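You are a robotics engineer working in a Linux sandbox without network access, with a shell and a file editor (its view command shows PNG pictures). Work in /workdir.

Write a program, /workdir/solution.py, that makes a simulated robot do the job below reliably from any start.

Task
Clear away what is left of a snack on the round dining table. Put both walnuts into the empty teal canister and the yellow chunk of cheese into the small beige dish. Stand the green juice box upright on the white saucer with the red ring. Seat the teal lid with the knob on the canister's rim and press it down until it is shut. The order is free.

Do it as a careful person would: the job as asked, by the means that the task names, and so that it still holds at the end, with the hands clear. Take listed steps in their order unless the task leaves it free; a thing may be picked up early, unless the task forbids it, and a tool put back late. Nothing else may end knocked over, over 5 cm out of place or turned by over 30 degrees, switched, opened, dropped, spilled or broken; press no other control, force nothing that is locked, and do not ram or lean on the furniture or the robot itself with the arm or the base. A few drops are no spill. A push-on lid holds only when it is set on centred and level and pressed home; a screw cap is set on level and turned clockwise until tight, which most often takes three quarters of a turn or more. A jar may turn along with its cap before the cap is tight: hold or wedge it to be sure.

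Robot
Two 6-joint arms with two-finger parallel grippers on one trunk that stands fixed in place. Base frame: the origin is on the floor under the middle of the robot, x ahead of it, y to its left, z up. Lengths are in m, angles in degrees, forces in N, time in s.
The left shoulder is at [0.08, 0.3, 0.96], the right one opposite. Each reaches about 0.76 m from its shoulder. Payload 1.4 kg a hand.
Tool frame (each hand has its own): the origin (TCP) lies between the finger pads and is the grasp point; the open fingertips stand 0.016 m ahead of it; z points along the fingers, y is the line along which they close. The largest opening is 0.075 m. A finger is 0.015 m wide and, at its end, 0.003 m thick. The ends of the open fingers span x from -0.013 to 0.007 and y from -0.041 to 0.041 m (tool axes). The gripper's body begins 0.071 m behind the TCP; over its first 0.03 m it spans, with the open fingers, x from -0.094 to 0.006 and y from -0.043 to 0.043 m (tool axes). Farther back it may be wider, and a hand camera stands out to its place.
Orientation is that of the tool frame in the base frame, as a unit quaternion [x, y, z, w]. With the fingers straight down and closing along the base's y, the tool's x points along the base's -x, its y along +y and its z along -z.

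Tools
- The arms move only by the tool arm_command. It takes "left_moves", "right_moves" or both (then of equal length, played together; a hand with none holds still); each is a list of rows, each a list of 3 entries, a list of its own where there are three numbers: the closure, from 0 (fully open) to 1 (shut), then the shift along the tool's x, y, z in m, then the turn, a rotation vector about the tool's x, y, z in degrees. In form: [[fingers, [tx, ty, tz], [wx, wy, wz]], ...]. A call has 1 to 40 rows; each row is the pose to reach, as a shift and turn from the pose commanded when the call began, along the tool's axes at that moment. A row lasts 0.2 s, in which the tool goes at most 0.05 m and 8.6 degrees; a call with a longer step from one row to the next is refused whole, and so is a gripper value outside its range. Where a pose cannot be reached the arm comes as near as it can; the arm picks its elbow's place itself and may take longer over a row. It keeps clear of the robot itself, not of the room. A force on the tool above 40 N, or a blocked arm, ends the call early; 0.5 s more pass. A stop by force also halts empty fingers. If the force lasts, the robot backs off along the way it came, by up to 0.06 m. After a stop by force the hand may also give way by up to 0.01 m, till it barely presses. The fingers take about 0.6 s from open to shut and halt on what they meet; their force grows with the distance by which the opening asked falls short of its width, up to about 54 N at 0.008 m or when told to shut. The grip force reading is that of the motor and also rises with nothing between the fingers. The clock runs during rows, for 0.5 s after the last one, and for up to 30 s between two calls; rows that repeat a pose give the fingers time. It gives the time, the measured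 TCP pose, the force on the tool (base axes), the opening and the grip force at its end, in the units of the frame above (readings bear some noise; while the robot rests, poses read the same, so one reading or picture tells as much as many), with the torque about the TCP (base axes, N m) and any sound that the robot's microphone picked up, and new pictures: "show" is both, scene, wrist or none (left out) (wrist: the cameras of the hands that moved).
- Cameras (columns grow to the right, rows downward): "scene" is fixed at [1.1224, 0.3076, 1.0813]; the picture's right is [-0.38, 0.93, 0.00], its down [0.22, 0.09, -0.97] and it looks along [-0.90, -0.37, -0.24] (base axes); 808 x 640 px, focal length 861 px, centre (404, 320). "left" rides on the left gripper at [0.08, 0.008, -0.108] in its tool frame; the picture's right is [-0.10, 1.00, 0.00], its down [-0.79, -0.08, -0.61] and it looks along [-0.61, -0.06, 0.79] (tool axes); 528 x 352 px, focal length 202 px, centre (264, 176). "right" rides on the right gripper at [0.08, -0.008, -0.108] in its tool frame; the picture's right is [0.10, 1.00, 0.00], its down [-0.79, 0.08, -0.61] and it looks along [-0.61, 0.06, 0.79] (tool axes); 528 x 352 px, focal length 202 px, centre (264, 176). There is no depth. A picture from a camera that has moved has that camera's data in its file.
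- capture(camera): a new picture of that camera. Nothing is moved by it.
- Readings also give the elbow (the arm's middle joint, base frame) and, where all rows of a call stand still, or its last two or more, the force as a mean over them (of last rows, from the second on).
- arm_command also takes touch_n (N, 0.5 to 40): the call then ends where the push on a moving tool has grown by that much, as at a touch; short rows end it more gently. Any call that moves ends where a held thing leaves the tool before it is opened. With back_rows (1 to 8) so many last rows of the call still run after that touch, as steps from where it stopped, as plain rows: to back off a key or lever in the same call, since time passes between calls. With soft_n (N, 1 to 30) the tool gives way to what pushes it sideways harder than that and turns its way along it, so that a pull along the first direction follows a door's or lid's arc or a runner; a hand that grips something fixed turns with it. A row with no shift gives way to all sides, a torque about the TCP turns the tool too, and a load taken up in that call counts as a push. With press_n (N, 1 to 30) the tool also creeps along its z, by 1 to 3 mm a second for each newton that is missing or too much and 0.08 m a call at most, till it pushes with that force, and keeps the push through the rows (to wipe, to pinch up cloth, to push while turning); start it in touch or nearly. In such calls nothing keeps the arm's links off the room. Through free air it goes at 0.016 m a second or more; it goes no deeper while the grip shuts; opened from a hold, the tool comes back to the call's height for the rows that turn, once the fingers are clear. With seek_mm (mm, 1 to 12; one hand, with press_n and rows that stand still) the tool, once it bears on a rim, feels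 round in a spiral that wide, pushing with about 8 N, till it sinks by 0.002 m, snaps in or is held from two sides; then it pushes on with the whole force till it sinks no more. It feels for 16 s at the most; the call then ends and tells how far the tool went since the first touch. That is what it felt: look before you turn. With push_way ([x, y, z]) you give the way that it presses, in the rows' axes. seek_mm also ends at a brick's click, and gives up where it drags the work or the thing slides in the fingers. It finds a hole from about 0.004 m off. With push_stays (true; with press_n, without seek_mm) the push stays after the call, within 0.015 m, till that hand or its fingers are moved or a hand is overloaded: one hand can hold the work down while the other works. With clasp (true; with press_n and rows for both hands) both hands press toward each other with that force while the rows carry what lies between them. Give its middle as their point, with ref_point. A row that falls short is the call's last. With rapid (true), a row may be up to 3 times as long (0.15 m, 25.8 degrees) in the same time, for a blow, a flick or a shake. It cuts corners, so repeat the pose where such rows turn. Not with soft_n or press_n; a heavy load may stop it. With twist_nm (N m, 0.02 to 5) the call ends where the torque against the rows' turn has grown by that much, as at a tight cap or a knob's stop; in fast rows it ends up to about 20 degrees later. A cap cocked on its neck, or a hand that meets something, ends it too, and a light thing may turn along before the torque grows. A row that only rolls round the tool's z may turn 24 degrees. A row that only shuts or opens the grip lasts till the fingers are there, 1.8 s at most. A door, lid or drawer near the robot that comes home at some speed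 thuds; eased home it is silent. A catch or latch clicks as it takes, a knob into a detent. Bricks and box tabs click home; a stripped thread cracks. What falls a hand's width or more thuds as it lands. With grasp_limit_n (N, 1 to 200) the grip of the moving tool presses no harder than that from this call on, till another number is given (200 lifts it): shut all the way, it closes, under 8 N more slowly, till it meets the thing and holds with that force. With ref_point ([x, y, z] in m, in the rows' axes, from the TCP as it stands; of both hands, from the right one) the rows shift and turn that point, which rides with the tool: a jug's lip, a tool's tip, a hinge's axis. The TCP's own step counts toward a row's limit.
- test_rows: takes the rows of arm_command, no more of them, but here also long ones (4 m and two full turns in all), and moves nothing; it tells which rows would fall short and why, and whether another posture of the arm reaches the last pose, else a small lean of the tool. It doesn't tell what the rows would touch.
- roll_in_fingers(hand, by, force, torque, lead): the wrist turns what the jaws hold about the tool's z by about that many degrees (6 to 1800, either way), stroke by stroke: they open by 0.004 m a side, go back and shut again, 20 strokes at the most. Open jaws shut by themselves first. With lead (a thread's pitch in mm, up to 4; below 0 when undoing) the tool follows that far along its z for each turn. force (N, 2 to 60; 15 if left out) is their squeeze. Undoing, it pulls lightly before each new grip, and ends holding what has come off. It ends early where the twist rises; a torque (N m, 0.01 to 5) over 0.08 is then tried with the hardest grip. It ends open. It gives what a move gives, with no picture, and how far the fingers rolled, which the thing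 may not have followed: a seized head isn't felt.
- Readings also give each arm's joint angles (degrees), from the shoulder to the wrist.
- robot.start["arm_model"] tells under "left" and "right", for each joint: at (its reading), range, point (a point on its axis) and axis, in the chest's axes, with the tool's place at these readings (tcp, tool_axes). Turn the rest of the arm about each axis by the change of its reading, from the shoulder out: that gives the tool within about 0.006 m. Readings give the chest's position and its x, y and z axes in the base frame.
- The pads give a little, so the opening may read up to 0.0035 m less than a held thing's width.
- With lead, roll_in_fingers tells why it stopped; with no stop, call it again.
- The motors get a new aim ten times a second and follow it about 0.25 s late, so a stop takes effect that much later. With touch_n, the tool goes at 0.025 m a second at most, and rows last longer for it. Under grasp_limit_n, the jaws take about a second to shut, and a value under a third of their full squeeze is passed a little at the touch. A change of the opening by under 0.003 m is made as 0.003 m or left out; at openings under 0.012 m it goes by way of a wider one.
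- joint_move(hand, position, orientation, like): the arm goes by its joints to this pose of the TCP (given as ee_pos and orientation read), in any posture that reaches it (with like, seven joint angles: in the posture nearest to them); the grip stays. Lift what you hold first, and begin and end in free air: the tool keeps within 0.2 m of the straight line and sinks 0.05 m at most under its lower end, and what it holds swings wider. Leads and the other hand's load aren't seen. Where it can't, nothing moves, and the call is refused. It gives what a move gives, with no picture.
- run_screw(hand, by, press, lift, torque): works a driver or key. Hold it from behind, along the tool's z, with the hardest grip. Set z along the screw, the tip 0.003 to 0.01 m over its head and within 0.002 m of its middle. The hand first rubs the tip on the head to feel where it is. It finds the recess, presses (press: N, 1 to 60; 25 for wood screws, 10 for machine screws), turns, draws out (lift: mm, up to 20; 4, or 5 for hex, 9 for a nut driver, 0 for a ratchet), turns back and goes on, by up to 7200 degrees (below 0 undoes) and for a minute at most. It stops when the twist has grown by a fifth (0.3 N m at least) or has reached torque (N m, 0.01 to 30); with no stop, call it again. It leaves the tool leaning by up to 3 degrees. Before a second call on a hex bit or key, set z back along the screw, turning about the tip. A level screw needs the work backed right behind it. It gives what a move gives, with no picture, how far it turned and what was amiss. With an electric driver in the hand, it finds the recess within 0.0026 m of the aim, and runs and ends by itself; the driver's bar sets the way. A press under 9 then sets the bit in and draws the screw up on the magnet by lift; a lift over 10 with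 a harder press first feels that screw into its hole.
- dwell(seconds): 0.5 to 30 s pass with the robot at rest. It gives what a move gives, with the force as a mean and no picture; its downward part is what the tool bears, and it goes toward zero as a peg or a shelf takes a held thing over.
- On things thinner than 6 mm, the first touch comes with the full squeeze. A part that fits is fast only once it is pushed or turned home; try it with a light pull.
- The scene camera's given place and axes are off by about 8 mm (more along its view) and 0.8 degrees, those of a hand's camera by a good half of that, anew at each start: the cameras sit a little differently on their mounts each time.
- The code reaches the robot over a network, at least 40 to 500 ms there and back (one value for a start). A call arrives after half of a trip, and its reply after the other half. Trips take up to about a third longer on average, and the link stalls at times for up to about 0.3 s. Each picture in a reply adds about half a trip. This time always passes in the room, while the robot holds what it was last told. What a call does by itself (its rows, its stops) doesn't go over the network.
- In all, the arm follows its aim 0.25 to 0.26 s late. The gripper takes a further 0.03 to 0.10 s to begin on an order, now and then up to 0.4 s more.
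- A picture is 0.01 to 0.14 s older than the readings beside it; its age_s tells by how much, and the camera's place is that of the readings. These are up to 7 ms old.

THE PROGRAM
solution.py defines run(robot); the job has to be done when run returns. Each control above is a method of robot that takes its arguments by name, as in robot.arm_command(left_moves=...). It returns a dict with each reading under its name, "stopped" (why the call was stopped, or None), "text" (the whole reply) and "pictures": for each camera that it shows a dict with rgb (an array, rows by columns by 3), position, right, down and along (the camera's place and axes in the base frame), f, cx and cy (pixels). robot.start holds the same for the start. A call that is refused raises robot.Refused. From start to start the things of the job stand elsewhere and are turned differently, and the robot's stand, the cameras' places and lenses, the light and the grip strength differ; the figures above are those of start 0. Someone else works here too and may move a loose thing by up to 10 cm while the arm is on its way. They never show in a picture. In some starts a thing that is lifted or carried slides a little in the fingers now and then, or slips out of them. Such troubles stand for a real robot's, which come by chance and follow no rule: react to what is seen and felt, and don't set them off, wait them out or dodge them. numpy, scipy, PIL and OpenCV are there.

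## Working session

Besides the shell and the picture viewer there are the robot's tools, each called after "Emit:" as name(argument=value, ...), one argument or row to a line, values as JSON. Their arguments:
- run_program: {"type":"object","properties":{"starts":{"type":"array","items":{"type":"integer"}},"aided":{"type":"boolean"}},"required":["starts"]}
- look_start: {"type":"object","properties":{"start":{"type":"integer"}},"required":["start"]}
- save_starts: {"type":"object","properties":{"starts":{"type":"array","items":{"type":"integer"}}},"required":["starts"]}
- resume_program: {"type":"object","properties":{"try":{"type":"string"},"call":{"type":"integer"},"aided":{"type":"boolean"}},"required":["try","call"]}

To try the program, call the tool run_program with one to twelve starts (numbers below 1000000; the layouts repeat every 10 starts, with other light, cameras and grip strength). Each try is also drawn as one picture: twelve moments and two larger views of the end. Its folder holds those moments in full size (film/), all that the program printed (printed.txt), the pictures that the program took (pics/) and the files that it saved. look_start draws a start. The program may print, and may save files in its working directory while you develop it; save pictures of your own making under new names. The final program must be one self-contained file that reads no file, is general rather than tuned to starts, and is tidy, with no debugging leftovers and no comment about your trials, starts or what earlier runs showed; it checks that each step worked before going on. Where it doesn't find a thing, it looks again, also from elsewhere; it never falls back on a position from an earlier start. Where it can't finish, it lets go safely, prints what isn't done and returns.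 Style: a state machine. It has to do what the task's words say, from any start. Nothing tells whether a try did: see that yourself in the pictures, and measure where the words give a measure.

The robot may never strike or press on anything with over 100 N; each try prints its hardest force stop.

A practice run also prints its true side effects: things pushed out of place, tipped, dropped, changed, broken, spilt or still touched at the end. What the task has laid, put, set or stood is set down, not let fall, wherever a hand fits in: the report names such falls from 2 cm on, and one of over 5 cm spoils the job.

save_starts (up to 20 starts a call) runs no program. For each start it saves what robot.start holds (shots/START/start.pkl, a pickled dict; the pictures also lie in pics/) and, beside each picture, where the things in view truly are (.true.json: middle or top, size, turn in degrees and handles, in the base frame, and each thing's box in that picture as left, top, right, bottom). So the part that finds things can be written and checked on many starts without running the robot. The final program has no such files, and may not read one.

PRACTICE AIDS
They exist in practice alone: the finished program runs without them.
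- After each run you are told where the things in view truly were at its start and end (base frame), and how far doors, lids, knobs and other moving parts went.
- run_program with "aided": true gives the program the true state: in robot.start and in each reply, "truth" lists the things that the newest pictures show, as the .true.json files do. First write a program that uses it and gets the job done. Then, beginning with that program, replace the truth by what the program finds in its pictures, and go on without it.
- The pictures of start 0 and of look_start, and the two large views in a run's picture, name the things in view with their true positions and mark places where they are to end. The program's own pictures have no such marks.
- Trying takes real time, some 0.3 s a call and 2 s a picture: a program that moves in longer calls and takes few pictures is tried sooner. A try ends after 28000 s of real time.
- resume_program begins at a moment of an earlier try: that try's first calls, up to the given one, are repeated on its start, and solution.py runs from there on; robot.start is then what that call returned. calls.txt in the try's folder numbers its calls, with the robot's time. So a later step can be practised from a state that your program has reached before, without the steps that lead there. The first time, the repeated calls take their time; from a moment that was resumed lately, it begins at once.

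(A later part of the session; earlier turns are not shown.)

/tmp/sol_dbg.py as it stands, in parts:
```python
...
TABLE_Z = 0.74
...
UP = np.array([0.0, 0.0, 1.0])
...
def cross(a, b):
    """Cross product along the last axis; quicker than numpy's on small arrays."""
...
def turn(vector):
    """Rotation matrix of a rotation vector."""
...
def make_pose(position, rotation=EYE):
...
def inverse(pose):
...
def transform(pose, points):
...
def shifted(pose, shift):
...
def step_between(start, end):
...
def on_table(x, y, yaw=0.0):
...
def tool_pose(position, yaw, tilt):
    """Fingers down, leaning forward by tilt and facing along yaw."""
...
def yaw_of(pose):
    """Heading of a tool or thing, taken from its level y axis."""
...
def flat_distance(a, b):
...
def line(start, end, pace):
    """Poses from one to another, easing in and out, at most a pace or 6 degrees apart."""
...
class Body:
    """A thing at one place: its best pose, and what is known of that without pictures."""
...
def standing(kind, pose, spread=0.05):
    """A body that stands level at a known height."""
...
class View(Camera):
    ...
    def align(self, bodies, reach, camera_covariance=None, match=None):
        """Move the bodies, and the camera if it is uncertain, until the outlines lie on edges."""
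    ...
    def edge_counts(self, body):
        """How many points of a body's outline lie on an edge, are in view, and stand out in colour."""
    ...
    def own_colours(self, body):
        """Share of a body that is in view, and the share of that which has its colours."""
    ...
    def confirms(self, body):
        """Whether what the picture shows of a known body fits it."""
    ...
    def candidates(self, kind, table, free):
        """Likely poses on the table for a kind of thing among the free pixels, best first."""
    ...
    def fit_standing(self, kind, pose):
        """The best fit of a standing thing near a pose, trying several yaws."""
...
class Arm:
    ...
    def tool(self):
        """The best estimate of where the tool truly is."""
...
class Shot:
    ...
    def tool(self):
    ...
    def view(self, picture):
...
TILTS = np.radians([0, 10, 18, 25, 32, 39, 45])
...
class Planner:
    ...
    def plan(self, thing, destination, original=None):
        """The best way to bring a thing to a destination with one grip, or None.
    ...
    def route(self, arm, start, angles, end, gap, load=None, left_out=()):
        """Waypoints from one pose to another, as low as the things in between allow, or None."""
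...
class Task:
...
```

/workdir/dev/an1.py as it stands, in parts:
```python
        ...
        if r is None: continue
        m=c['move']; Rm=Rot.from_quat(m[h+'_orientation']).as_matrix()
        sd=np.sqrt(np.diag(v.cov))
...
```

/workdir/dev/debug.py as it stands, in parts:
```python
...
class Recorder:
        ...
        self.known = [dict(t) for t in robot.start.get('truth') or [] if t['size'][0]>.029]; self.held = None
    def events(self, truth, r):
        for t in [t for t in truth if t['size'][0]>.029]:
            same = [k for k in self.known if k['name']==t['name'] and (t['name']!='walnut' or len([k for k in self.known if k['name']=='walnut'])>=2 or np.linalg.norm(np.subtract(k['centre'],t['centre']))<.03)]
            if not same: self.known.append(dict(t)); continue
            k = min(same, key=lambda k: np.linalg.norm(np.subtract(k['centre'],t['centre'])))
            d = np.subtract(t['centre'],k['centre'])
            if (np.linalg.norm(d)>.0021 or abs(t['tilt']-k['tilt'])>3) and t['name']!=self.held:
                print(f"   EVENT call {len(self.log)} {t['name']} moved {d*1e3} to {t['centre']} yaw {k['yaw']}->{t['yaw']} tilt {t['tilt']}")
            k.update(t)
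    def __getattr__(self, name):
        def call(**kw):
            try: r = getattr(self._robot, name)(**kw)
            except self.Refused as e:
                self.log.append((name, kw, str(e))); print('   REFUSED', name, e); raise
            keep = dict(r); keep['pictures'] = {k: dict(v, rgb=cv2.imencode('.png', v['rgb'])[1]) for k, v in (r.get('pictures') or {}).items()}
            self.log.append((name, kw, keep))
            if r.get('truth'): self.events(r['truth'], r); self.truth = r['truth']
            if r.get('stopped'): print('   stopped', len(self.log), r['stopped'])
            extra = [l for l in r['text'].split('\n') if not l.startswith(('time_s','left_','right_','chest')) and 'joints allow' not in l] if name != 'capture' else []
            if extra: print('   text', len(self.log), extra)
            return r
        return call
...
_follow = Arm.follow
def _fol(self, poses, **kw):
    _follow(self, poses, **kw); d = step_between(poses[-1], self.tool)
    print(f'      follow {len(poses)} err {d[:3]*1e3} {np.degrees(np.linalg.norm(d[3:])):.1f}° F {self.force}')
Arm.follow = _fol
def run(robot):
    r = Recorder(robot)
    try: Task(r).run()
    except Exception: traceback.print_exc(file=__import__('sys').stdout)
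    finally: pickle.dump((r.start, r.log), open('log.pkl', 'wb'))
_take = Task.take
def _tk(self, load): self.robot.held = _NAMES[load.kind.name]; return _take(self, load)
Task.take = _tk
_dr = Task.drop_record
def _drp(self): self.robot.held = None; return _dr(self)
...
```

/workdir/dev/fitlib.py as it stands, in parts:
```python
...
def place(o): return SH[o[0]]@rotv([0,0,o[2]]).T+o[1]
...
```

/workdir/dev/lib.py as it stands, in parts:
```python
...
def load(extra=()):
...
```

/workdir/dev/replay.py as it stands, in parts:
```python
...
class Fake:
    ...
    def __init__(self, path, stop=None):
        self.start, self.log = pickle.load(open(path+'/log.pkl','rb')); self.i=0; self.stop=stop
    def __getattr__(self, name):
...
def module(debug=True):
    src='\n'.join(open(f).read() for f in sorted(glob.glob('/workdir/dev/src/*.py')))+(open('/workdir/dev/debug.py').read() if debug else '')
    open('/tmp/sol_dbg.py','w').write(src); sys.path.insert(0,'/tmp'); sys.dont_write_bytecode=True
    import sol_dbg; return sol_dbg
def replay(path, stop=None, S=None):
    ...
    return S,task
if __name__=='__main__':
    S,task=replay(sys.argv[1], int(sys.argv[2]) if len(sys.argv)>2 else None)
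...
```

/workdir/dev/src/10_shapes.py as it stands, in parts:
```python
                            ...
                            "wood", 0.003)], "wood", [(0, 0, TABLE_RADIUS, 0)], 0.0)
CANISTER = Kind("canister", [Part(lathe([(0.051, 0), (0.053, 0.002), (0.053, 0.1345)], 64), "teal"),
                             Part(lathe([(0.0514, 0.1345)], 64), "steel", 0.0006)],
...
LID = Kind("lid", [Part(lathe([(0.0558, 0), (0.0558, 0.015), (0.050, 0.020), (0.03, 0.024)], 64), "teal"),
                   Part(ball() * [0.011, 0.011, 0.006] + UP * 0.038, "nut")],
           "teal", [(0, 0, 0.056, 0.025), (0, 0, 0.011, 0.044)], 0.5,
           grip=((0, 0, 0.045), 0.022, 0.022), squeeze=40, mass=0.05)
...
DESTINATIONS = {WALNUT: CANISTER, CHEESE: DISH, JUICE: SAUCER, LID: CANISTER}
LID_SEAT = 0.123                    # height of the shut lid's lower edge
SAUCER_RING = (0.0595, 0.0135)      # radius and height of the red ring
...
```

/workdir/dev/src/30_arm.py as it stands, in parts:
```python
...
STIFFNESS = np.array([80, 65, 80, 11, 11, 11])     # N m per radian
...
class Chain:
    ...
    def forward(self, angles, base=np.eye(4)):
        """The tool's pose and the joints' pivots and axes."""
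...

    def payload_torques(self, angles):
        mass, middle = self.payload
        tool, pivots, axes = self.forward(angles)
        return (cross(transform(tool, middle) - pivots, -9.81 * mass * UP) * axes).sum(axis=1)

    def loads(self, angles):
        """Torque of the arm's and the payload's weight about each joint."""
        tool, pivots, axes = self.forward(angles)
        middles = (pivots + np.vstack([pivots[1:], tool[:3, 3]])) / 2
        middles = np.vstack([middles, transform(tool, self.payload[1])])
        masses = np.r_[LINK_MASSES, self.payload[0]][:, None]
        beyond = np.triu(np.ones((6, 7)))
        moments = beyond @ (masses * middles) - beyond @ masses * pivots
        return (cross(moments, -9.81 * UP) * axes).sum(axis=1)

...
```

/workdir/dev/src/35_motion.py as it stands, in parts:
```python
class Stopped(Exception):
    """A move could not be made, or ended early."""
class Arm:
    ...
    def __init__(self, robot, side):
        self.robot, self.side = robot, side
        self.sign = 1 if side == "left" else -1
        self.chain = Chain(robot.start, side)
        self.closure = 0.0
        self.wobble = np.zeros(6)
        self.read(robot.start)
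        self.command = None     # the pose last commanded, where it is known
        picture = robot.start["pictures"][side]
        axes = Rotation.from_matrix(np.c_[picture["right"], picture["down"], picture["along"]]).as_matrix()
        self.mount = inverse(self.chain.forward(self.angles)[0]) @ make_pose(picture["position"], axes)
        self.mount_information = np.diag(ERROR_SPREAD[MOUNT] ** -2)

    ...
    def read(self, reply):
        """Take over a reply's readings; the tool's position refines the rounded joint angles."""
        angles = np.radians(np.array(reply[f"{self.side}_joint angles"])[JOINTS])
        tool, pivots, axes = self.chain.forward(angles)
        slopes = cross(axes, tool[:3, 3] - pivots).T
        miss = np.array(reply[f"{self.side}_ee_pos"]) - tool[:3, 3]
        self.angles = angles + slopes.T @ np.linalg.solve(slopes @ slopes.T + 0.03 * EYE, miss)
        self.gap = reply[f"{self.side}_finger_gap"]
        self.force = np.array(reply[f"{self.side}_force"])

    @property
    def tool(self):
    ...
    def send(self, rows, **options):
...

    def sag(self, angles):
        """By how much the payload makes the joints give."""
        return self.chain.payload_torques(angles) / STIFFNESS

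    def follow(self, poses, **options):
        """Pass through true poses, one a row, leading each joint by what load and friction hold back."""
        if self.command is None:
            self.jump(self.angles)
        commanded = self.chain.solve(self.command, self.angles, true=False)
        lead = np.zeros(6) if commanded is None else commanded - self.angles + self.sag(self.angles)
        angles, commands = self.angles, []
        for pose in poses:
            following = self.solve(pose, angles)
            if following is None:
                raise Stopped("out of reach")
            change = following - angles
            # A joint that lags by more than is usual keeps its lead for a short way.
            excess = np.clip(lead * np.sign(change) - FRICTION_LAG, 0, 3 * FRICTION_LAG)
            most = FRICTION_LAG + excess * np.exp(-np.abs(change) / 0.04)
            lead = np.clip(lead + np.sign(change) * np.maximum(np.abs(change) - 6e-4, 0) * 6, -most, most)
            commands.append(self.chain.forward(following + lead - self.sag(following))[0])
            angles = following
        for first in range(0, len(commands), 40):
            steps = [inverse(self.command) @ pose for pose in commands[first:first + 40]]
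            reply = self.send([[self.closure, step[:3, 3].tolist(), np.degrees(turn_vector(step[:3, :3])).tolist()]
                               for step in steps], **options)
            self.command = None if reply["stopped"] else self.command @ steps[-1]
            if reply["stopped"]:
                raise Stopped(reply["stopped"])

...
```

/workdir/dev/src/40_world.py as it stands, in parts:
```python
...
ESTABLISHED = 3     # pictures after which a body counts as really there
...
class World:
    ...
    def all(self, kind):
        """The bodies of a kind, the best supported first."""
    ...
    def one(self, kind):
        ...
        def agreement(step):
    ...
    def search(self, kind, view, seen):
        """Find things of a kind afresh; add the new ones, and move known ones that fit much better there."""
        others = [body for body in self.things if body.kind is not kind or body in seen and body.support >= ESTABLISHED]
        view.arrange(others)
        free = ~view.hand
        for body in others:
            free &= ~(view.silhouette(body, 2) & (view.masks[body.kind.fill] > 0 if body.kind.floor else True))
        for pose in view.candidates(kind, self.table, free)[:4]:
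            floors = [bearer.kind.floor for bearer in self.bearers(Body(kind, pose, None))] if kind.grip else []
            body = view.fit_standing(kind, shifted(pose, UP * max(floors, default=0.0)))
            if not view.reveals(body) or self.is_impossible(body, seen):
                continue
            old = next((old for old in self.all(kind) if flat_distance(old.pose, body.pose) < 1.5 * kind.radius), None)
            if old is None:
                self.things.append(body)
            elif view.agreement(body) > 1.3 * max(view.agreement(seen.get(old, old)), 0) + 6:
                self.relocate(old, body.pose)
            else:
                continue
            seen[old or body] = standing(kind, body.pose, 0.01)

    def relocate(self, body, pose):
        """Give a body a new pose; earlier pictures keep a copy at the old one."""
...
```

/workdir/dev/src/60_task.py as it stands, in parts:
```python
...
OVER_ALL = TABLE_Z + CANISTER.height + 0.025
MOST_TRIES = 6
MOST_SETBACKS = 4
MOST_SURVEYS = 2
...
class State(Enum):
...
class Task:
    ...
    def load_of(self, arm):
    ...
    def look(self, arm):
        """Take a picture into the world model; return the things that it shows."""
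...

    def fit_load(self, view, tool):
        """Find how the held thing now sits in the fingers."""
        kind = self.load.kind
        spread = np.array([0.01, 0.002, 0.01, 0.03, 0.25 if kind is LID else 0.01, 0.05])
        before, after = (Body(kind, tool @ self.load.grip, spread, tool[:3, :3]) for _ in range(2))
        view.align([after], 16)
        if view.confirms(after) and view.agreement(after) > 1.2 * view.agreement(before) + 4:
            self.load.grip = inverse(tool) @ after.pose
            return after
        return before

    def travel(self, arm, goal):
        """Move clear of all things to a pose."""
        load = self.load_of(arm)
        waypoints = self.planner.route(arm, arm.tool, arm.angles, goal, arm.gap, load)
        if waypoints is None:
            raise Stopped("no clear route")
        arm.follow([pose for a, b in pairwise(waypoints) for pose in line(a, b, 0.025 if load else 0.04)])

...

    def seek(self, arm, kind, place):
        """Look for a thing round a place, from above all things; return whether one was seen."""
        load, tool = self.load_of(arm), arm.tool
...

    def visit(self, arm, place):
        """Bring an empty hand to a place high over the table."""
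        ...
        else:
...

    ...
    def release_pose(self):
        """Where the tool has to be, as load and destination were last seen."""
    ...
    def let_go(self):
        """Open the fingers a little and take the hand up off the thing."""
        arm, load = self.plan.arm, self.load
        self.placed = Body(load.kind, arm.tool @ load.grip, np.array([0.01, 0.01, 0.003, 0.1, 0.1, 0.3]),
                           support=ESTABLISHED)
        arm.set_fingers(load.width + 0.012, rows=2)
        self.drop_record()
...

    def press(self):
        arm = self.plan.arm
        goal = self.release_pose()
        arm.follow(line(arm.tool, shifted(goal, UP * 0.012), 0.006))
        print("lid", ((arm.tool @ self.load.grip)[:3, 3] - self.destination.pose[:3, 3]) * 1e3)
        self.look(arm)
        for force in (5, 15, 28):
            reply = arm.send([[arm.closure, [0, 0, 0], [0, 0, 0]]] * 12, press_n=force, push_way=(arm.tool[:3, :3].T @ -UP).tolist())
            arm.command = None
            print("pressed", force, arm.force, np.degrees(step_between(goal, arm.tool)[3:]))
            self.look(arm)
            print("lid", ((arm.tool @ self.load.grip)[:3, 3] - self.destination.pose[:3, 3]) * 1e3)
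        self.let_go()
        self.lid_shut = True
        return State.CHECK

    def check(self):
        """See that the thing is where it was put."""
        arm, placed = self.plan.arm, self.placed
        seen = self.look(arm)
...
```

View /tmp/m.png

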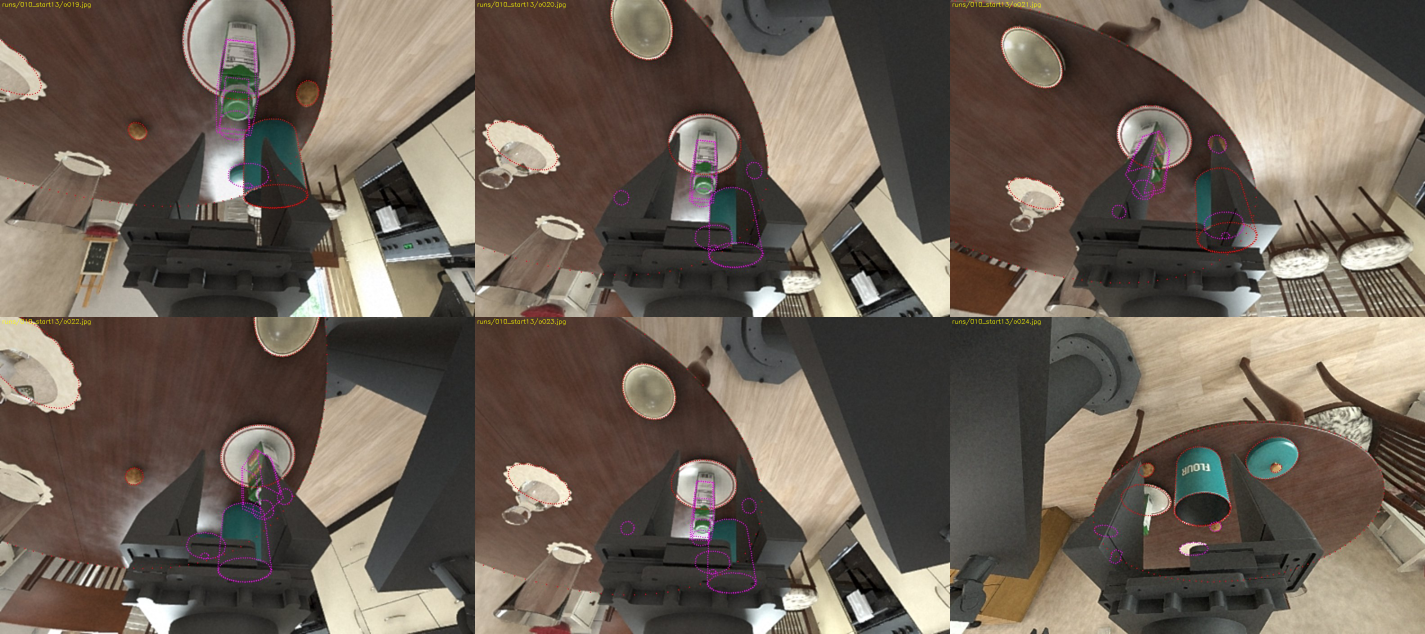

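```bash
cd /workdir; cat > dev/events.py <<'E'
"""events.py RUN...: true slides in the fingers and moves of things not held, from aided logs"""
import sys, pickle, numpy as np
from scipy.spatial.transform import Rotation as R
np.set_printoptions(precision=0,suppress=True)
def events(path):
    start,log=pickle.load(open(path+'/log.pkl','rb')); out=[]
    known=[dict(t) for t in start.get('truth') or [] if t['size'][0]>.029]; held={}; last=start; recent={}
    for i,(n,k,r) in enumerate(log,1):
        if isinstance(r,str): continue
        if r.get('heard'): out.append(f"{i}:{r['heard']}")
        if r.get('stopped'): out.append(f"{i}:STOP {r['stopped'][:70]}")
        if 'left_ee_pos' in r: last=r
        T=[t for t in r.get('truth') or [] if t['size'][0]>.029]
        for t in T:
            o=next((o for o in known if o['name']==t['name'] and o['size']==t['size']),None)
            if o is None: known.append(dict(t)); continue
            c=np.array(t['centre']); hand=None
            for s in ('left','right'):
                loc=R.from_quat(last[s+'_orientation']).inv().apply(c-last[s+'_ee_pos'])
                if last[s+'_grasp_force']>2 and np.linalg.norm(loc)<.075 and abs(loc[1])<.02: hand=s; break
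            if hand:
                recent[id(o)]=i
                if id(o) in held:
                    d=loc-held[id(o)]
                    if np.linalg.norm(d)>.0035:
                        w=R.from_quat(last[hand+'_orientation']).apply(d)
                        out.append(f"{i}:SLIDE {t['name']} tool{d*1e3} base{w*1e3} tilt {o['tilt']}->{t['tilt']} gap {last[hand+'_finger_gap']*1e3:.1f} F {last[hand+'_grasp_force']}"); held[id(o)]=loc
                else: held[id(o)]=loc
            else:
                held.pop(id(o),None); d=c-o['centre']
                inside=t['name']=='walnut' and any(q['name']=='canister' and np.linalg.norm(np.subtract(q['centre'],c)[:2])<.05 for q in known)
                if (np.linalg.norm(d)>.004 or abs(t['tilt']-o['tilt'])>4) and not inside:
                    out.append(f"{i}:{'released' if i-recent.get(id(o),-9)<3 else 'MOVED'} {t['name']} {d*1e3} yaw {o['yaw']:.0f}->{t['yaw']:.0f} tilt {t['tilt']}")
            o.update(t)
    return out
if __name__=='__main__':
    for p in sys.argv[1:]: print(p); print('  '+'\n  '.join(events(p)))
E
python dev/events.py runs/010_* runs/009_start13 2>&1 | cut -c1-160 | head -90
```

```text
runs/010_start13
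  54:SLIDE juice box tool[12.  2. 21.] base[ -4.  -4. -23.] tilt 0->1 gap 35.6 F 10.7
  57:SLIDE juice box tool[ 2. -3.  3.] base[ 2. -3. -3.] tilt 1->0 gap 35.6 F 10.5
  150:SLIDE nut dish tool[-1.  0. -9.] base[-1.  0.  9.] tilt 0->0 gap 30.2 F 6.9
  153:SLIDE nut dish tool[ -5.   0. -33.] base[-1. -0. 33.] tilt 0->0 gap 30.2 F 7.0
  162:MOVED starched lace doily [233. 177.   0.] yaw -53->-45 tilt 0
  163:MOVED starched lace doily [-233. -177.    0.] yaw -45->-53 tilt 0
  163:MOVED starched lace doily [233. 177.   0.] yaw -53->-45 tilt 0
  164:MOVED starched lace doily [-233. -177.    0.] yaw -45->-53 tilt 0
  164:MOVED starched lace doily [233. 177.   0.] yaw -53->-45 tilt 0
  165:MOVED starched lace doily [-233. -177.    0.] yaw -45->-53 tilt 0
  165:MOVED starched lace doily [233. 177.   0.] yaw -53->-45 tilt 0
  166:MOVED starched lace doily [-233. -177.    0.] yaw -45->-53 tilt 0
  166:MOVED starched lace doily [233. 177.   0.] yaw -53->-45 tilt 0
  167:MOVED starched lace doily [-233. -177.    0.] yaw -45->-53 tilt 0
  167:MOVED starched lace doily [233. 177.   0.] yaw -53->-45 tilt 0
  168:MOVED starched lace doily [-233. -177.    0.] yaw -45->-53 tilt 0
  168:MOVED starched lace doily [233. 177.   0.] yaw -53->-45 tilt 0
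  169:MOVED starched lace doily [-233. -177.    0.] yaw -45->-53 tilt 0
  169:MOVED starched lace doily [233. 177.   0.] yaw -53->-45 tilt 0
  170:MOVED starched lace doily [-233. -177.    0.] yaw -45->-53 tilt 0
  170:MOVED starched lace doily [233. 177.   0.] yaw -53->-45 tilt 0
  171:SLIDE walnut tool[-4. -9. -3.] base[-0. -9.  5.] tilt 1->14 gap 36.4 F 16.2
  195:SLIDE walnut tool[-1. -3.  3.] base[ 2. -4. -2.] tilt 0->16 gap 33.8 F 16.5
  219:SLIDE lid tool[1. 3. 2.] base[ 1.  3. -2.] tilt 1->1 gap 20.5 F 35.1
  233:snap
  239:SLIDE lid tool[ 0.  2. -5.] base[-2.  2.  5.] tilt 1->1 gap 20.5 F 35.4
runs/010_start20
  58:SLIDE juice box tool[ 7. -5.  1.] base[-1. -9. -3.] tilt 1->1 gap 35.9 F 12.0
  84:SLIDE nut dish tool[-3. -0. -9.] base[ 1. -1. 10.] tilt 0->0 gap 30.1 F 6.2
  87:SLIDE nut dish tool[ -6.   1. -34.] base[-2. -0. 35.] tilt 0->0 gap 30.1 F 6.3
  107:SLIDE walnut tool[ 3. -2. -4.] base[-4. -1.  2.] tilt 0->26 gap 31.7 F 16.5
  116:thud
  122:MOVED starched lace doily [233. 176.   0.] yaw -53->-45 tilt 0
  123:MOVED starched lace doily [-233. -176.    0.] yaw -45->-53 tilt 0
  123:MOVED starched lace doily [233. 176.   0.] yaw -53->-45 tilt 0
  124:MOVED starched lace doily [-233. -176.    0.] yaw -45->-53 tilt 0
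  124:MOVED starched lace doily [233. 176.   0.] yaw -53->-45 tilt 0
  125:MOVED starched lace doily [-233. -176.    0.] yaw -45->-53 tilt 0
  125:MOVED starched lace doily [233. 176.   0.] yaw -53->-45 tilt 0
  126:MOVED starched lace doily [-233. -176.    0.] yaw -45->-53 tilt 0
  126:MOVED starched lace doily [233. 176.   0.] yaw -53->-45 tilt 0
  127:MOVED starched lace doily [-233. -176.    0.] yaw -45->-53 tilt 0
  127:MOVED starched lace doily [233. 176.   0.] yaw -53->-45 tilt 0
  128:MOVED starched lace doily [-233. -176.    0.] yaw -45->-53 tilt 0
  128:MOVED starched lace doily [233. 176.   0.] yaw -53->-45 tilt 0
  129:MOVED starched lace doily [-233. -176.    0.] yaw -45->-53 tilt 0
  129:MOVED starched lace doily [233. 176.   0.] yaw -53->-45 tilt 0
  130:MOVED starched lace doily [-233. -176.    0.] yaw -45->-53 tilt 0
  130:MOVED starched lace doily [233. 176.   0.] yaw -53->-45 tilt 0
  131:MOVED starched lace doily [-233. -176.    0.] yaw -45->-53 tilt 0
  131:MOVED starched lace doily [233. 176.   0.] yaw -53->-45 tilt 0
  132:MOVED starched lace doily [-233. -176.    0.] yaw -45->-53 tilt 0
  132:MOVED starched lace doily [233. 176.   0.] yaw -53->-45 tilt 0
  133:MOVED starched lace doily [-233. -176.    0.] yaw -45->-53 tilt 0
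  133:MOVED starched lace doily [233. 176.   0.] yaw -53->-45 tilt 0
  134:MOVED starched lace doily [-233. -176.    0.] yaw -45->-53 tilt 0
  134:MOVED starched lace doily [233. 176.   0.] yaw -53->-45 tilt 0
  135:MOVED starched lace doily [-233. -176.    0.] yaw -45->-53 tilt 0
  135:MOVED starched lace doily [233. 176.   0.] yaw -53->-45 tilt 0
  136:MOVED starched lace doily [-233. -176.    0.] yaw -45->-53 tilt 0
  136:MOVED starched lace doily [233. 176.   0.] yaw -53->-45 tilt 0
  137:MOVED starched lace doily [-233. -176.    0.] yaw -45->-53 tilt 0
  137:MOVED starched lace doily [233. 176.   0.] yaw -53->-45 tilt 0
  138:MOVED starched lace doily [-233. -176.    0.] yaw -45->-53 tilt 0
  138:MOVED starched lace doily [233. 176.   0.] yaw -53->-45 tilt 0
  139:MOVED starched lace doily [-233. -176.    0.] yaw -45->-53 tilt 0
  139:MOVED starched lace doily [233. 176.   0.] yaw -53->-45 tilt 0
  140:SLIDE walnut tool[ 2.  1. -3.] base[-1. -3.  1.] tilt 0->0 gap 32.3 F 16.4
  140:MOVED starched lace doily [-233. -176.    0.] yaw -45->-53 tilt 0
  140:MOVED starched lace doily [233. 176.   0.] yaw -53->-45 tilt 0
  141:MOVED starched lace doily [-233. -176.    0.] yaw -45->-53 tilt 0
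  141:MOVED starched lace doily [233. 176.   0.] yaw -53->-45 tilt 0
  142:released walnut [-6. -4. -1.] yaw -52->-57 tilt 29
  142:MOVED starched lace doily [-233. -176.    0.] yaw -45->-53 tilt 0
  142:MOVED starched lace doily [233. 176.   0.] yaw -53->-45 tilt 0
  143:released walnut [-3. -3. -1.] yaw -57->-59 tilt 46
  143:MOVED starched lace doily [-233. -176.    0.] yaw -45->-53 tilt 0
  143:MOVED starched lace doily [233. 176.   0.] yaw -53->-45 tilt 0
  144:MOVED starched lace doily [-233. -176.    0.] yaw -45->-53 tilt 0
  144:MOVED starched lace doily [233. 176.   0.] yaw -53->-45 tilt 0
  145:MOVED starched lace doily [-233. -176.    0.] yaw -45->-53 tilt 0
  145:MOVED starched lace doily [233. 176.   0.] yaw -53->-45 tilt 0
  149:MOVED starched lace doily [-233. -176.    0.] yaw -45->-53 tilt 0
  149:MOVED starched lace doily [233. 176.   0.] yaw -53->-45 tilt 0
  150:MOVED starched lace doily [-233. -176.    0.] yaw -45->-53 tilt 0
  150:MOVED starched lace doily [233. 176.   0.] yaw -53->-45 tilt 0
  151:MOVED starched lace doily [-233. -176.    0.] yaw -45->-53 tilt 0
  159:MOVED starched lace doily [233. 176.   0.] yaw -53->-45 tilt 0
  202:snap
```

```bash
cd /workdir; sed -i "s/T=\[t for t in r.get('truth') or \[\] if t\['size'\]\[0\]>.029\]/T=[t for t in r.get('truth') or [] if t['size'][0]>.029 and 'doily' not in t['name']]/; s/and abs(loc\[1\])<.02: hand/and abs(loc[1])<.02 and t['name'] in ('walnut','lid','cheese chunk','juice box'): hand/; s/np.linalg.norm(d)>.0035/np.linalg.norm(d)>.006/" dev/events.py
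cat > /tmp/a.py <<'E'
import sys; sys.path.insert(0,'/workdir/dev')
import replay, numpy as np, cv2, io, contextlib
S=replay.module(); out=[]
old=S.Task.fit_load
def fl(self,view,tool):
    k=self.load.kind
    if not hasattr(self.load,'g0'): self.load.g0=self.load.grip
    row=[]
    for d in np.arange(-4,34,4)*1e-3:
        b=S.Body(k,S.shifted(tool@self.load.g0,-S.UP*d),np.array([.002,.002,.003,.02,.03,.03]))
        view.align([b],4); m,v,dd=view.edge_counts(b)
        row.append(f'{(tool@self.load.g0)[2,3]*1e3-b.pose[2,3]*1e3:.0f}:{m:.0f}/{v}/{dd}')
    out.append(k.name+' '+' '.join(row)); return old(self,view,tool)
S.Task.fit_load=fl
with contextlib.redirect_stdout(io.StringIO()): replay.replay(sys.argv[1],int(sys.argv[2]),S)
print('\n'.join(out))
E
python /tmp/a.py runs/010_start13 63; python /tmp/a.py runs/010_start20 116
```

```text
juice box -4:43/94/80 1:49/103/95 6:55/111/100 7:54/111/100 8:55/115/104 17:56/136/111 24:62/140/117 27:84/141/133 29:94/142/141 35:80/149/118
juice box -4:24/92/63 2:24/103/74 6:31/113/80 7:31/113/81 12:23/129/85 16:25/136/85 20:26/137/85 26:47/142/103 28:53/141/102 30:30/143/81
juice box -4:22/96/63 1:21/104/73 6:29/112/76 7:29/113/77 12:23/128/80 16:23/136/81 20:25/137/82 24:47/140/96 27:49/141/98 29:31/142/78
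juice box 2:68/106/99 3:69/107/99 7:57/118/85 9:56/122/82 10:57/129/83 12:58/132/81 26:49/144/93 28:53/138/97 33:55/147/110 38:57/150/111
juice box -1:24/101/54 3:50/106/71 4:48/107/73 10:31/127/68 16:32/136/63 16:35/138/62 20:21/143/50 28:31/145/67 28:33/146/67 33:30/143/75
juice box -1:42/104/74 2:46/106/74 3:47/105/73 9:28/130/68 14:31/137/60 15:31/138/58 20:21/143/51 28:31/145/69 29:33/145/69 34:31/145/75
cheese -1:28/30/30 -1:28/30/30 -1:27/30/30 10:8/37/28 11:8/37/28 16:9/40/30 19:8/42/32 22:8/43/33 25:8/44/34 29:7/47/35
cheese -1:28/30/30 -1:28/30/30 -1:28/30/30 8:8/35/25 15:8/39/30 16:8/40/30 20:7/42/32 23:8/43/33 26:8/44/34 30:7/47/36
cheese -1:28/30/30 -1:29/30/30 -1:29/30/30 8:8/35/26 14:9/39/30 14:9/39/30 20:9/42/32 23:8/44/34 25:8/44/34 30:6/47/35
walnut -3:22/29/29 0:21/31/29 1:21/32/29 3:21/32/27 12:0/34/20 16:0/36/21 20:0/38/23 24:0/40/24 29:0/45/27 32:0/46/29
walnut -3:31/30/30 -2:31/30/30 -2:30/30/30 8:0/35/21 12:0/40/25 16:0/43/28 20:0/46/31 24:0/51/35 28:0/54/39 32:0/55/42
walnut -3:27/30/30 -3:28/30/30 -1:27/31/29 8:0/35/21 12:0/40/25 16:0/42/28 20:0/46/31 24:0/50/35 28:0/54/39 32:0/55/42
```

```bash
cd /workdir; python - <<'E'
def sub(p,a,b,n=1):
    s=open(p).read(); assert s.count(a)>=1,(p,a); open(p,'w').write(s.replace(a,b) if n==0 else s.replace(a,b,n))
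def between(p,a,b,new):
    s=open(p).read(); i=s.index(a); j=s.index(b,i); open(p,'w').write(s[:i]+new+s[j:])
sub('dev/src/10_shapes.py','LID_SEAT = 0.123  ','LID_SEAT = 0.1205 ')
# arm: press by feed-forward
between('dev/src/30_arm.py','    def payload_torques','    def loads','''    def give(self, angles, press):
        """By how much the joints yield to the payload's weight, less a force with which it presses down."""
        mass, middle = self.payload
        tool, pivots, axes = self.forward(angles)
        return (cross(transform(tool, middle) - pivots, (press - 9.81 * mass) * UP) * axes).sum(axis=1) / STIFFNESS

''')
p='dev/src/35_motion.py'
between(p,'    def sag(self','    def follow','')
sub(p,'''    def follow(self, poses, **options):
        """Pass through true poses, one a row, leading each joint by what load and friction hold back."""''','''    def follow(self, poses, press=0.0):
        """Pass through true poses, one a row, leading each joint by what load and friction hold back.

        The force with which the load is pressed straight down changes evenly to the given one.
        """''')
sub(p,"commanded - self.angles + self.sag(self.angles)","commanded - self.angles + self.chain.give(self.angles, self.press)")
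sub(p,"        for pose in poses:\n","        for pose, force in zip(poses, np.linspace(self.press, press, len(poses) + 1)[1:]):\n")
sub(p,"following + lead - self.sag(following))[0])\n            angles = following\n","following + lead - self.chain.give(following, force))[0])\n            angles = following\n        self.press = press\n")
sub(p,"for step in steps], **options)","for step in steps])")
sub(p,"        self.closure = 0.0\n","        self.closure = self.press = 0.0\n        self.heard = \"\"\n")
sub(p,'''        self.force = np.array(reply[f"{self.side}_force"])
''','''        self.force = np.array(reply[f"{self.side}_force"])
        self.heard += str(reply.get("heard") or "")
''')
sub(p,"        self.command = None\n        self.send([[self.closure, (local","        self.command, self.press = None, 0.0\n        self.send([[self.closure, (local")
# world: refit unconfirmed bodies in place
p='dev/src/40_world.py'
sub(p,'''        for pose in view.candidates(kind, self.table, free)[:4]:
''','''        for old in self.all(kind):
            if old not in seen and min(view.own_colours(old)) > 0.5:
                body = view.fit_standing(kind, old.pose)
                if view.confirms(body) and view.agreement(body) > max(view.agreement(old), 0) + 8:
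                    self.relocate(old, body.pose)
                    seen[old] = standing(kind, body.pose, 0.01)
        for pose in view.candidates(kind, self.table, free)[:4]:
''')
p='dev/src/60_task.py'
between(p,'    def fit_load','    def travel','''    def fit_load(self, view, tool):
        """Find how the held thing now sits in the fingers; it may have slid down or turned."""
        kind, pose = self.load.kind, tool @ self.load.grip
        spread = np.array([0.01, 0.002, 0.01, 0.03, 0.25, 0.05] if kind is LID else [0.003] * 3 + [0.03] * 3)
        before = Body(kind, pose, spread)
        trials = [Body(kind, shifted(pose, -UP * slide), spread, tool[:3, :3]) for slide in SLIDES]
        for trial in trials:
            view.align([trial], 11 if kind is LID else 4)
        after = max(trials, key=view.agreement)
        if view.confirms(after) and view.agreement(after) > 1.2 * max(view.agreement(before), 0) + 4:
            self.load.grip = inverse(tool) @ after.pose
            return after
        return before

''')
sub(p,'MOST_TRIES = 6\n','SLIDES = np.arange(-0.005, 0.036, 0.005)\nPRESSES = (6, 12, 18, 24, 30)\nMOST_TRIES = 6\n')
between(p,'    def seek','    def visit','''    def viewpoints(self, arm, place):
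        """Groups of poses, above all things, from which a place is in sight past the fingers and the load."""
        load, tool = self.load_of(arm), arm.tool
        bearing = np.arctan2(*(place - arm.chain.pivots[0])[1::-1])
        height = OVER_ALL + (tool[2, 3] - (tool @ load.grip)[2, 3] if load else 0.035)

        def aimed(rotation, sight):
            camera, sight = rotation @ arm.mount[:3, 3], rotation @ sight
            return make_pose(place - camera - sight * (place[2] - height - camera[2]) / sight[2], rotation)

        for yaw, side in ((0, 0.55), (0, -0.55), (0.6, 0.55), (-0.6, -0.55)) if load else ((0, 0), (0.9, 0), (-0.9, 0)):
            rotations = ([turn(UP * (bearing + yaw - yaw_of(tool))) @ tool[:3, :3]] if load
                         else [tool_pose(place, bearing + yaw, tilt)[:3, :3] for tilt in TILTS[1:6]])
            yield [aimed(rotation, [-ahead, side, 1]) for ahead in (0.4, 0.7) for rotation in rotations]

    def seek(self, arm, kind, place):
        """Look for a thing round a place from a few sides; return whether one was seen."""
        for group in self.viewpoints(arm, place * [1, 1, 0] + UP * (TABLE_Z + kind.height / 2)):
            for view in group:
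                if self.planner.route(arm, arm.tool, arm.angles, view, arm.gap, self.load_of(arm)):
                    self.travel(arm, view)
                    if any(body.kind is kind and flat_distance(body.pose, make_pose(place)) < 0.14
                           for body in self.look(arm)):
                        return True
                    break
        return False

''')
sub(p,'''        self.placed = Body(load.kind, arm.tool @ load.grip, np.array([0.01, 0.01, 0.003, 0.1, 0.1, 0.3]),
                           support=ESTABLISHED)
''','''        pose = arm.tool @ load.grip
        pose = shifted(on_table(*pose[:2, 3], yaw_of(pose)), UP * (self.destination.kind.floor or LID_SEAT))
        self.placed = Body(load.kind, pose, np.array([0.01, 0.01, 0.002, 0.05, 0.05, 0.3]), support=ESTABLISHED)
''')
between(p,'    def press(self)','    def check','''    def press(self):
        """Lower the lid onto the rim and press it straight down, harder and harder until it snaps shut."""
        arm, goal = self.plan.arm, self.release_pose()
        arm.heard = ""
        arm.follow(line(arm.tool, goal, 0.005))
        for force in PRESSES:
            snapped = "snap" in arm.heard
            arm.follow([goal] * 4, force)
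            print("pressed", force, arm.force, step_between(goal, arm.tool) * [1e3, 1e3, 1e3, 57, 57, 57])
            if snapped and force >= PRESSES[1]:
                break
        arm.follow([goal] * 5)
        if "snap" not in arm.heard or arm.tool[2, 3] > goal[2, 3] + 0.005:
            raise Stopped("the lid has not shut")
        self.let_go()
        self.lid_shut = True
        return State.CHECK

''')
p='dev/debug.py'
s=open(p).read()
i=s.index("    def events(self"); j=s.index("    def __getattr__")
s=s[:i]+s[j:]
s=s.replace("self.events(r['truth'], r); ","")
s=s.replace("def _fol(self, poses, **kw):\n    _follow(self, poses, **kw)","def _fol(self, poses, *a):\n    _follow(self, poses, *a)")
i=s.index("def run(robot):"); j=s.index("_take = Task.take")
s=s[:i]+'''def run(robot):
    import contextlib
    r = Recorder(robot)
    with open('dbg.txt', 'w') as f, contextlib.redirect_stdout(f):
        try: Task(r).run()
        except Exception: traceback.print_exc(file=f)
        finally: pickle.dump((r.start, r.log), open('log.pkl', 'wb'))
    print(' | '.join(l.strip()[:90] for l in open('dbg.txt') if not l.startswith((' ', '==', 'pressed')))[:500])
'''
s=s.replace("if extra: print","if any(extra): print")
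open(p,'w').write(s)
E
python dev/replay.py runs/010_start13 80 | grep -v follow | tail -22 | cut -c1-200; dev/build.sh dbg
```

```text
   o015 right wob [ 0.2 -1.4 -0.6] juice box(-1.2,2.6,1°) saucer(-5.3,3.5) dish(-3.5,1.1) doily(-8.6,4.1)
   held fit d [10.9  0.8 27.3] [-0.8  2.8 -0.5] lean 3.1 z -1.1 gap 35.6 juice box(1.3,8.3,0°) [([0.745, 0.863], 1)]
   o016 right wob [ 0.  -0.7 -0.2] saucer(-5.3,3.6) walnut(-6.1,3.3,-1°) dish(-3.5,1.2) doily(-8.4,4.3)
== carry (call 56)
   held same d [0. 0. 0.] [0. 0. 0.] lean 2.6 z 13.3 gap 35.6 juice box(-1.5,7.7,1°) [([0.76, 0.878], 0)]
   o017 right wob [ 0.4  0.3 -0.1] canister(-6.5,4.3) saucer(-5.2,3.3) walnut(-6.0,3.2,-1°) walnut(-2.8,5.5,-23°)
== set_down (call 59)
   held same d [0. 0. 0.] [0. 0. 0.] lean 3.3 z 6.8 gap 35.6 juice box(-0.3,8.3,0°) [([0.753, 0.872], 1)]
   o018 right wob [-0.   0.3 -0.3] canister(-6.4,4.2) lid(-6.7,4.6) saucer(-5.1,3.2) walnut(-5.9,3.2,-1°) walnut(-2.6,5.5,-24°)
== check (call 72)
   o019 right wob [-0.5  0.3 -0.2] canister(-6.1,3.9) saucer(-4.8,2.9) walnut(-5.6,3.0,-0°) walnut(-2.3,5.2,-24°) doily(-7.9,3.8) juice box(-2.3,5.5,-0°)
== choose (call 74)
   cheese [ 41.5 -35.1] right yaw 77 tilt 10 cost 2.35 4.1s
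== approach (call 74)
   o020 right wob [-0.3  0.5  0.2] saucer(-4.7,2.6) dish(-3.0,0.3) doily(-7.9,3.4) juice box(-2.0,5.8,0°)
The cheese is not where it was
   o021 right wob [-0.1  0.1  0.2] canister(-5.7,3.7) saucer(-4.7,2.6) dish(-3.0,0.2) doily@0.680,-0.172
   o022 right wob [-0.3  1.   0.2] canister(-4.8,3.6) saucer(-3.7,2.5) walnut(-1.1,4.7,-23°) dish(-2.1,0.1) doily(-6.9,3.1) juice box(-3.4,5.4,1°)
   o023 right wob [-0.4 -0.7  0.2] saucer(-3.8,2.5) dish(-2.3,0.1) doily@0.681,-0.172
== choose (call 87)
== survey (call 87)
[('canister', 9, [45.4, 22.0]), ('lid', 9, [58.8, 32.1]), ('saucer', 9, [39.2, 4.5]), ('walnut', 9, [34.9, 15.4]), ('walnut', 9, [64.1, 3.2]), ('dish', 9, [33.1, -14.6]), ('doily', 9, [68.1, -17.2]), 
```

Emit:
run_program(
  starts=[22,24,25,27,29,36],
  aided=true,
)

```text
start 22: the program ran to its end; ended at 298 s after 183 calls; force stops 0; side effects: none; picture: runs/011_start22/film.png
truly, at the start (base frame, m): walnut middle [0.409, 0.106, 0.755], turned -151.0 degrees; canister middle [0.521, 0.045, 0.807], turned -39.0 degrees; walnut middle [0.528, -0.155, 0.754], turned -101.0 degrees; cheese chunk middle [0.554, -0.289, 0.76], turned 132.0 degrees; nut dish middle [0.422, -0.387, 0.755], turned 6.0 degrees; juice box middle [0.398, -0.209, 0.799], turned 35.0 degrees; saucer middle [0.424, -0.074, 0.749], turned -43.0 degrees; lid middle [0.398, -0.209, 0.856], turned 35.0 degrees; lid middle [0.628, 0.211, 0.762], turned -45.0 degrees; starched lace doily middle [0.723, -0.281, 0.741], turned -53.0 degrees; crystal paperweight middle [0.736, -0.271, 0.782], turned -52.0 degrees
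truly, at the end (base frame, m): canister middle [0.521, 0.045, 0.807], turned -39.0 degrees; cheese chunk middle [0.424, -0.386, 0.769], turned 165.0 degrees; nut dish middle [0.422, -0.387, 0.755], turned 6.0 degrees; juice box middle [0.42, -0.076, 0.803], turned 31.0 degrees; saucer middle [0.424, -0.074, 0.749], turned -43.0 degrees
CARRY: the canister is not where it was

start 24: the program ran to its end; ended at 309 s after 169 calls; force stops 0; side effects: none; picture: runs/011_start24/film.png
truly, at the start (base frame, m): walnut middle [0.378, 0.105, 0.755], turned -43.0 degrees; canister middle [0.46, 0.171, 0.807], turned -50.0 degrees; walnut middle [0.576, -0.111, 0.754], turned -108.0 degrees; cheese chunk middle [0.524, -0.214, 0.76], turned -63.0 degrees; nut dish middle [0.359, -0.259, 0.755], turned 29.0 degrees; juice box middle [0.489, -0.146, 0.799], turned 145.0 degrees; saucer middle [0.402, -0.05, 0.749], turned 146.0 degrees; lid middle [0.489, -0.146, 0.856], turned 145.0 degrees; lid middle [0.593, 0.246, 0.762], turned -45.0 degrees; starched lace doily middle [0.688, -0.245, 0.741], turned -53.0 degrees; crystal paperweight middle [0.701, -0.235, 0.782], turned -52.0 degrees
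truly, at the end (base frame, m): canister middle [0.459, 0.171, 0.807], turned -50.0 degrees; cheese chunk middle [0.359, -0.258, 0.77], turned 0.0 degrees; nut dish middle [0.359, -0.259, 0.755], turned 29.0 degrees; juice box middle [0.399, -0.05, 0.803], turned -149.0 degrees; saucer middle [0.402, -0.05, 0.749], turned 146.0 degrees; lid middle [0.459, 0.171, 0.883], turned -30.0 degrees

start 25: the program ran to its end; ended at 273 s after 172 calls; force stops 0; side effects: none; picture: runs/011_start25/film.png
truly, at the start (base frame, m): walnut middle [0.454, 0.225, 0.755], turned 0.0 degrees; canister middle [0.519, 0.116, 0.807], turned -131.0 degrees; walnut middle [0.558, -0.078, 0.754], turned -7.0 degrees; cheese chunk middle [0.393, -0.245, 0.76], turned 130.0 degrees; nut dish middle [0.405, -0.387, 0.755], turned -129.0 degrees; juice box middle [0.488, -0.246, 0.799], turned -27.0 degrees; saucer middle [0.414, -0.051, 0.749], turned 123.0 degrees; lid middle [0.488, -0.246, 0.856], turned -27.0 degrees; lid middle [0.593, 0.246, 0.762], turned -45.0 degrees; starched lace doily middle [0.688, -0.245, 0.741], turned -53.0 degrees; crystal paperweight middle [0.701, -0.235, 0.782], turned -52.0 degrees
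truly, at the end (base frame, m): canister middle [0.519, 0.116, 0.807], turned -131.0 degrees; cheese chunk middle [0.405, -0.386, 0.77], turned 161.0 degrees; nut dish middle [0.405, -0.387, 0.755], turned -129.0 degrees; juice box middle [0.411, -0.053, 0.803], turned 31.0 degrees; saucer middle [0.414, -0.051, 0.749], turned 123.0 degrees

start 27: the program ran to its end; ended at 565 s after 299 calls; force stops 0; side effects: none; picture: runs/011_start27/film.png
truly, at the start (base frame, m): walnut middle [0.397, 0.103, 0.755], turned 112.0 degrees; canister middle [0.478, 0.181, 0.807], turned -52.0 degrees; walnut middle [0.52, 0.02, 0.754], turned 55.0 degrees; cheese chunk middle [0.491, -0.413, 0.76], turned -143.0 degrees; nut dish middle [0.353, -0.248, 0.755], turned -178.0 degrees; juice box middle [0.455, -0.298, 0.799], turned -79.0 degrees; saucer middle [0.368, -0.036, 0.749], turned 59.0 degrees; lid middle [0.455, -0.298, 0.856], turned -79.0 degrees; lid middle [0.593, 0.246, 0.762], turned -45.0 degrees; starched lace doily middle [0.688, -0.245, 0.741], turned -53.0 degrees; crystal paperweight middle [0.701, -0.235, 0.782], turned -52.0 degrees
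truly, at the end (base frame, m): canister middle [0.478, 0.181, 0.807], turned -52.0 degrees; cheese chunk middle [0.352, -0.248, 0.77], turned -165.0 degrees; nut dish middle [0.353, -0.248, 0.755], turned -178.0 degrees; juice box middle [0.362, -0.041, 0.803], turned -43.0 degrees; saucer middle [0.368, -0.036, 0.749], turned 59.0 degrees; lid middle [0.478, 0.181, 0.883], turned -15.0 degrees
GRASP: stopped in row 5 (left hand): the held thing left the tool; the commanded pose is n | CARRY: stopped in row 4 (left hand): the held thing left the tool; the commanded pose is n | Not done: the cheese

start 29: the program ran to its end; ended at 282 s after 181 calls; force stops 0; side effects: none; picture: runs/011_start29/film.png
truly, at the start (base frame, m): walnut middle [0.407, 0.067, 0.755], turned -178.0 degrees; canister middle [0.532, 0.042, 0.807], turned 137.0 degrees; walnut middle [0.569, -0.1, 0.754], turned 60.0 degrees; cheese chunk middle [0.554, -0.274, 0.76], turned 96.0 degrees; nut dish middle [0.403, -0.345, 0.755], turned -147.0 degrees; juice box middle [0.462, -0.216, 0.799], turned -90.0 degrees; saucer middle [0.431, -0.064, 0.749], turned -45.0 degrees; lid middle [0.462, -0.216, 0.856], turned -90.0 degrees; lid middle [0.628, 0.211, 0.762], turned -45.0 degrees; starched lace doily middle [0.723, -0.281, 0.741], turned -53.0 degrees; crystal paperweight middle [0.736, -0.271, 0.782], turned -52.0 degrees
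truly, at the end (base frame, m): canister middle [0.531, 0.043, 0.807], turned 137.0 degrees; cheese chunk middle [0.404, -0.345, 0.769], turned 73.0 degrees; nut dish middle [0.403, -0.345, 0.755], turned -147.0 degrees; juice box middle [0.426, -0.064, 0.803], turned -148.0 degrees; saucer middle [0.431, -0.064, 0.749], turned -45.0 degrees

start 36: the program ran to its end; ended at 308 s after 174 calls; force stops 0; side effects: none; picture: runs/011_start36/film.png
truly, at the start (base frame, m): walnut middle [0.332, 0.154, 0.755], turned -128.0 degrees; canister middle [0.403, 0.216, 0.807], turned 137.0 degrees; walnut middle [0.542, -0.086, 0.754], turned 161.0 degrees; cheese chunk middle [0.39, -0.296, 0.76], turned 49.0 degrees; nut dish middle [0.438, -0.198, 0.755], turned 145.0 degrees; juice box middle [0.317, -0.109, 0.799], turned 149.0 degrees; saucer middle [0.363, 0.022, 0.749], turned -134.0 degrees; lid middle [0.317, -0.109, 0.856], turned 149.0 degrees; lid middle [0.557, 0.281, 0.762], turned -45.0 degrees; starched lace doily middle [0.652, -0.21, 0.741], turned -53.0 degrees; crystal paperweight middle [0.665, -0.2, 0.782], turned -52.0 degrees; round dining table middle [0.729, -0.088, 0.37], turned -35.0 degrees
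truly, at the end (base frame, m): canister middle [0.403, 0.216, 0.807], turned 137.0 degrees; cheese chunk middle [0.439, -0.197, 0.769], turned 16.0 degrees; nut dish middle [0.438, -0.198, 0.755], turned 145.0 degrees; juice box middle [0.365, 0.018, 0.803], turned 136.0 degrees; saucer middle [0.363, 0.022, 0.749], turned -134.0 degrees; lid middle [0.403, 0.216, 0.883], turned -30.0 degrees
```

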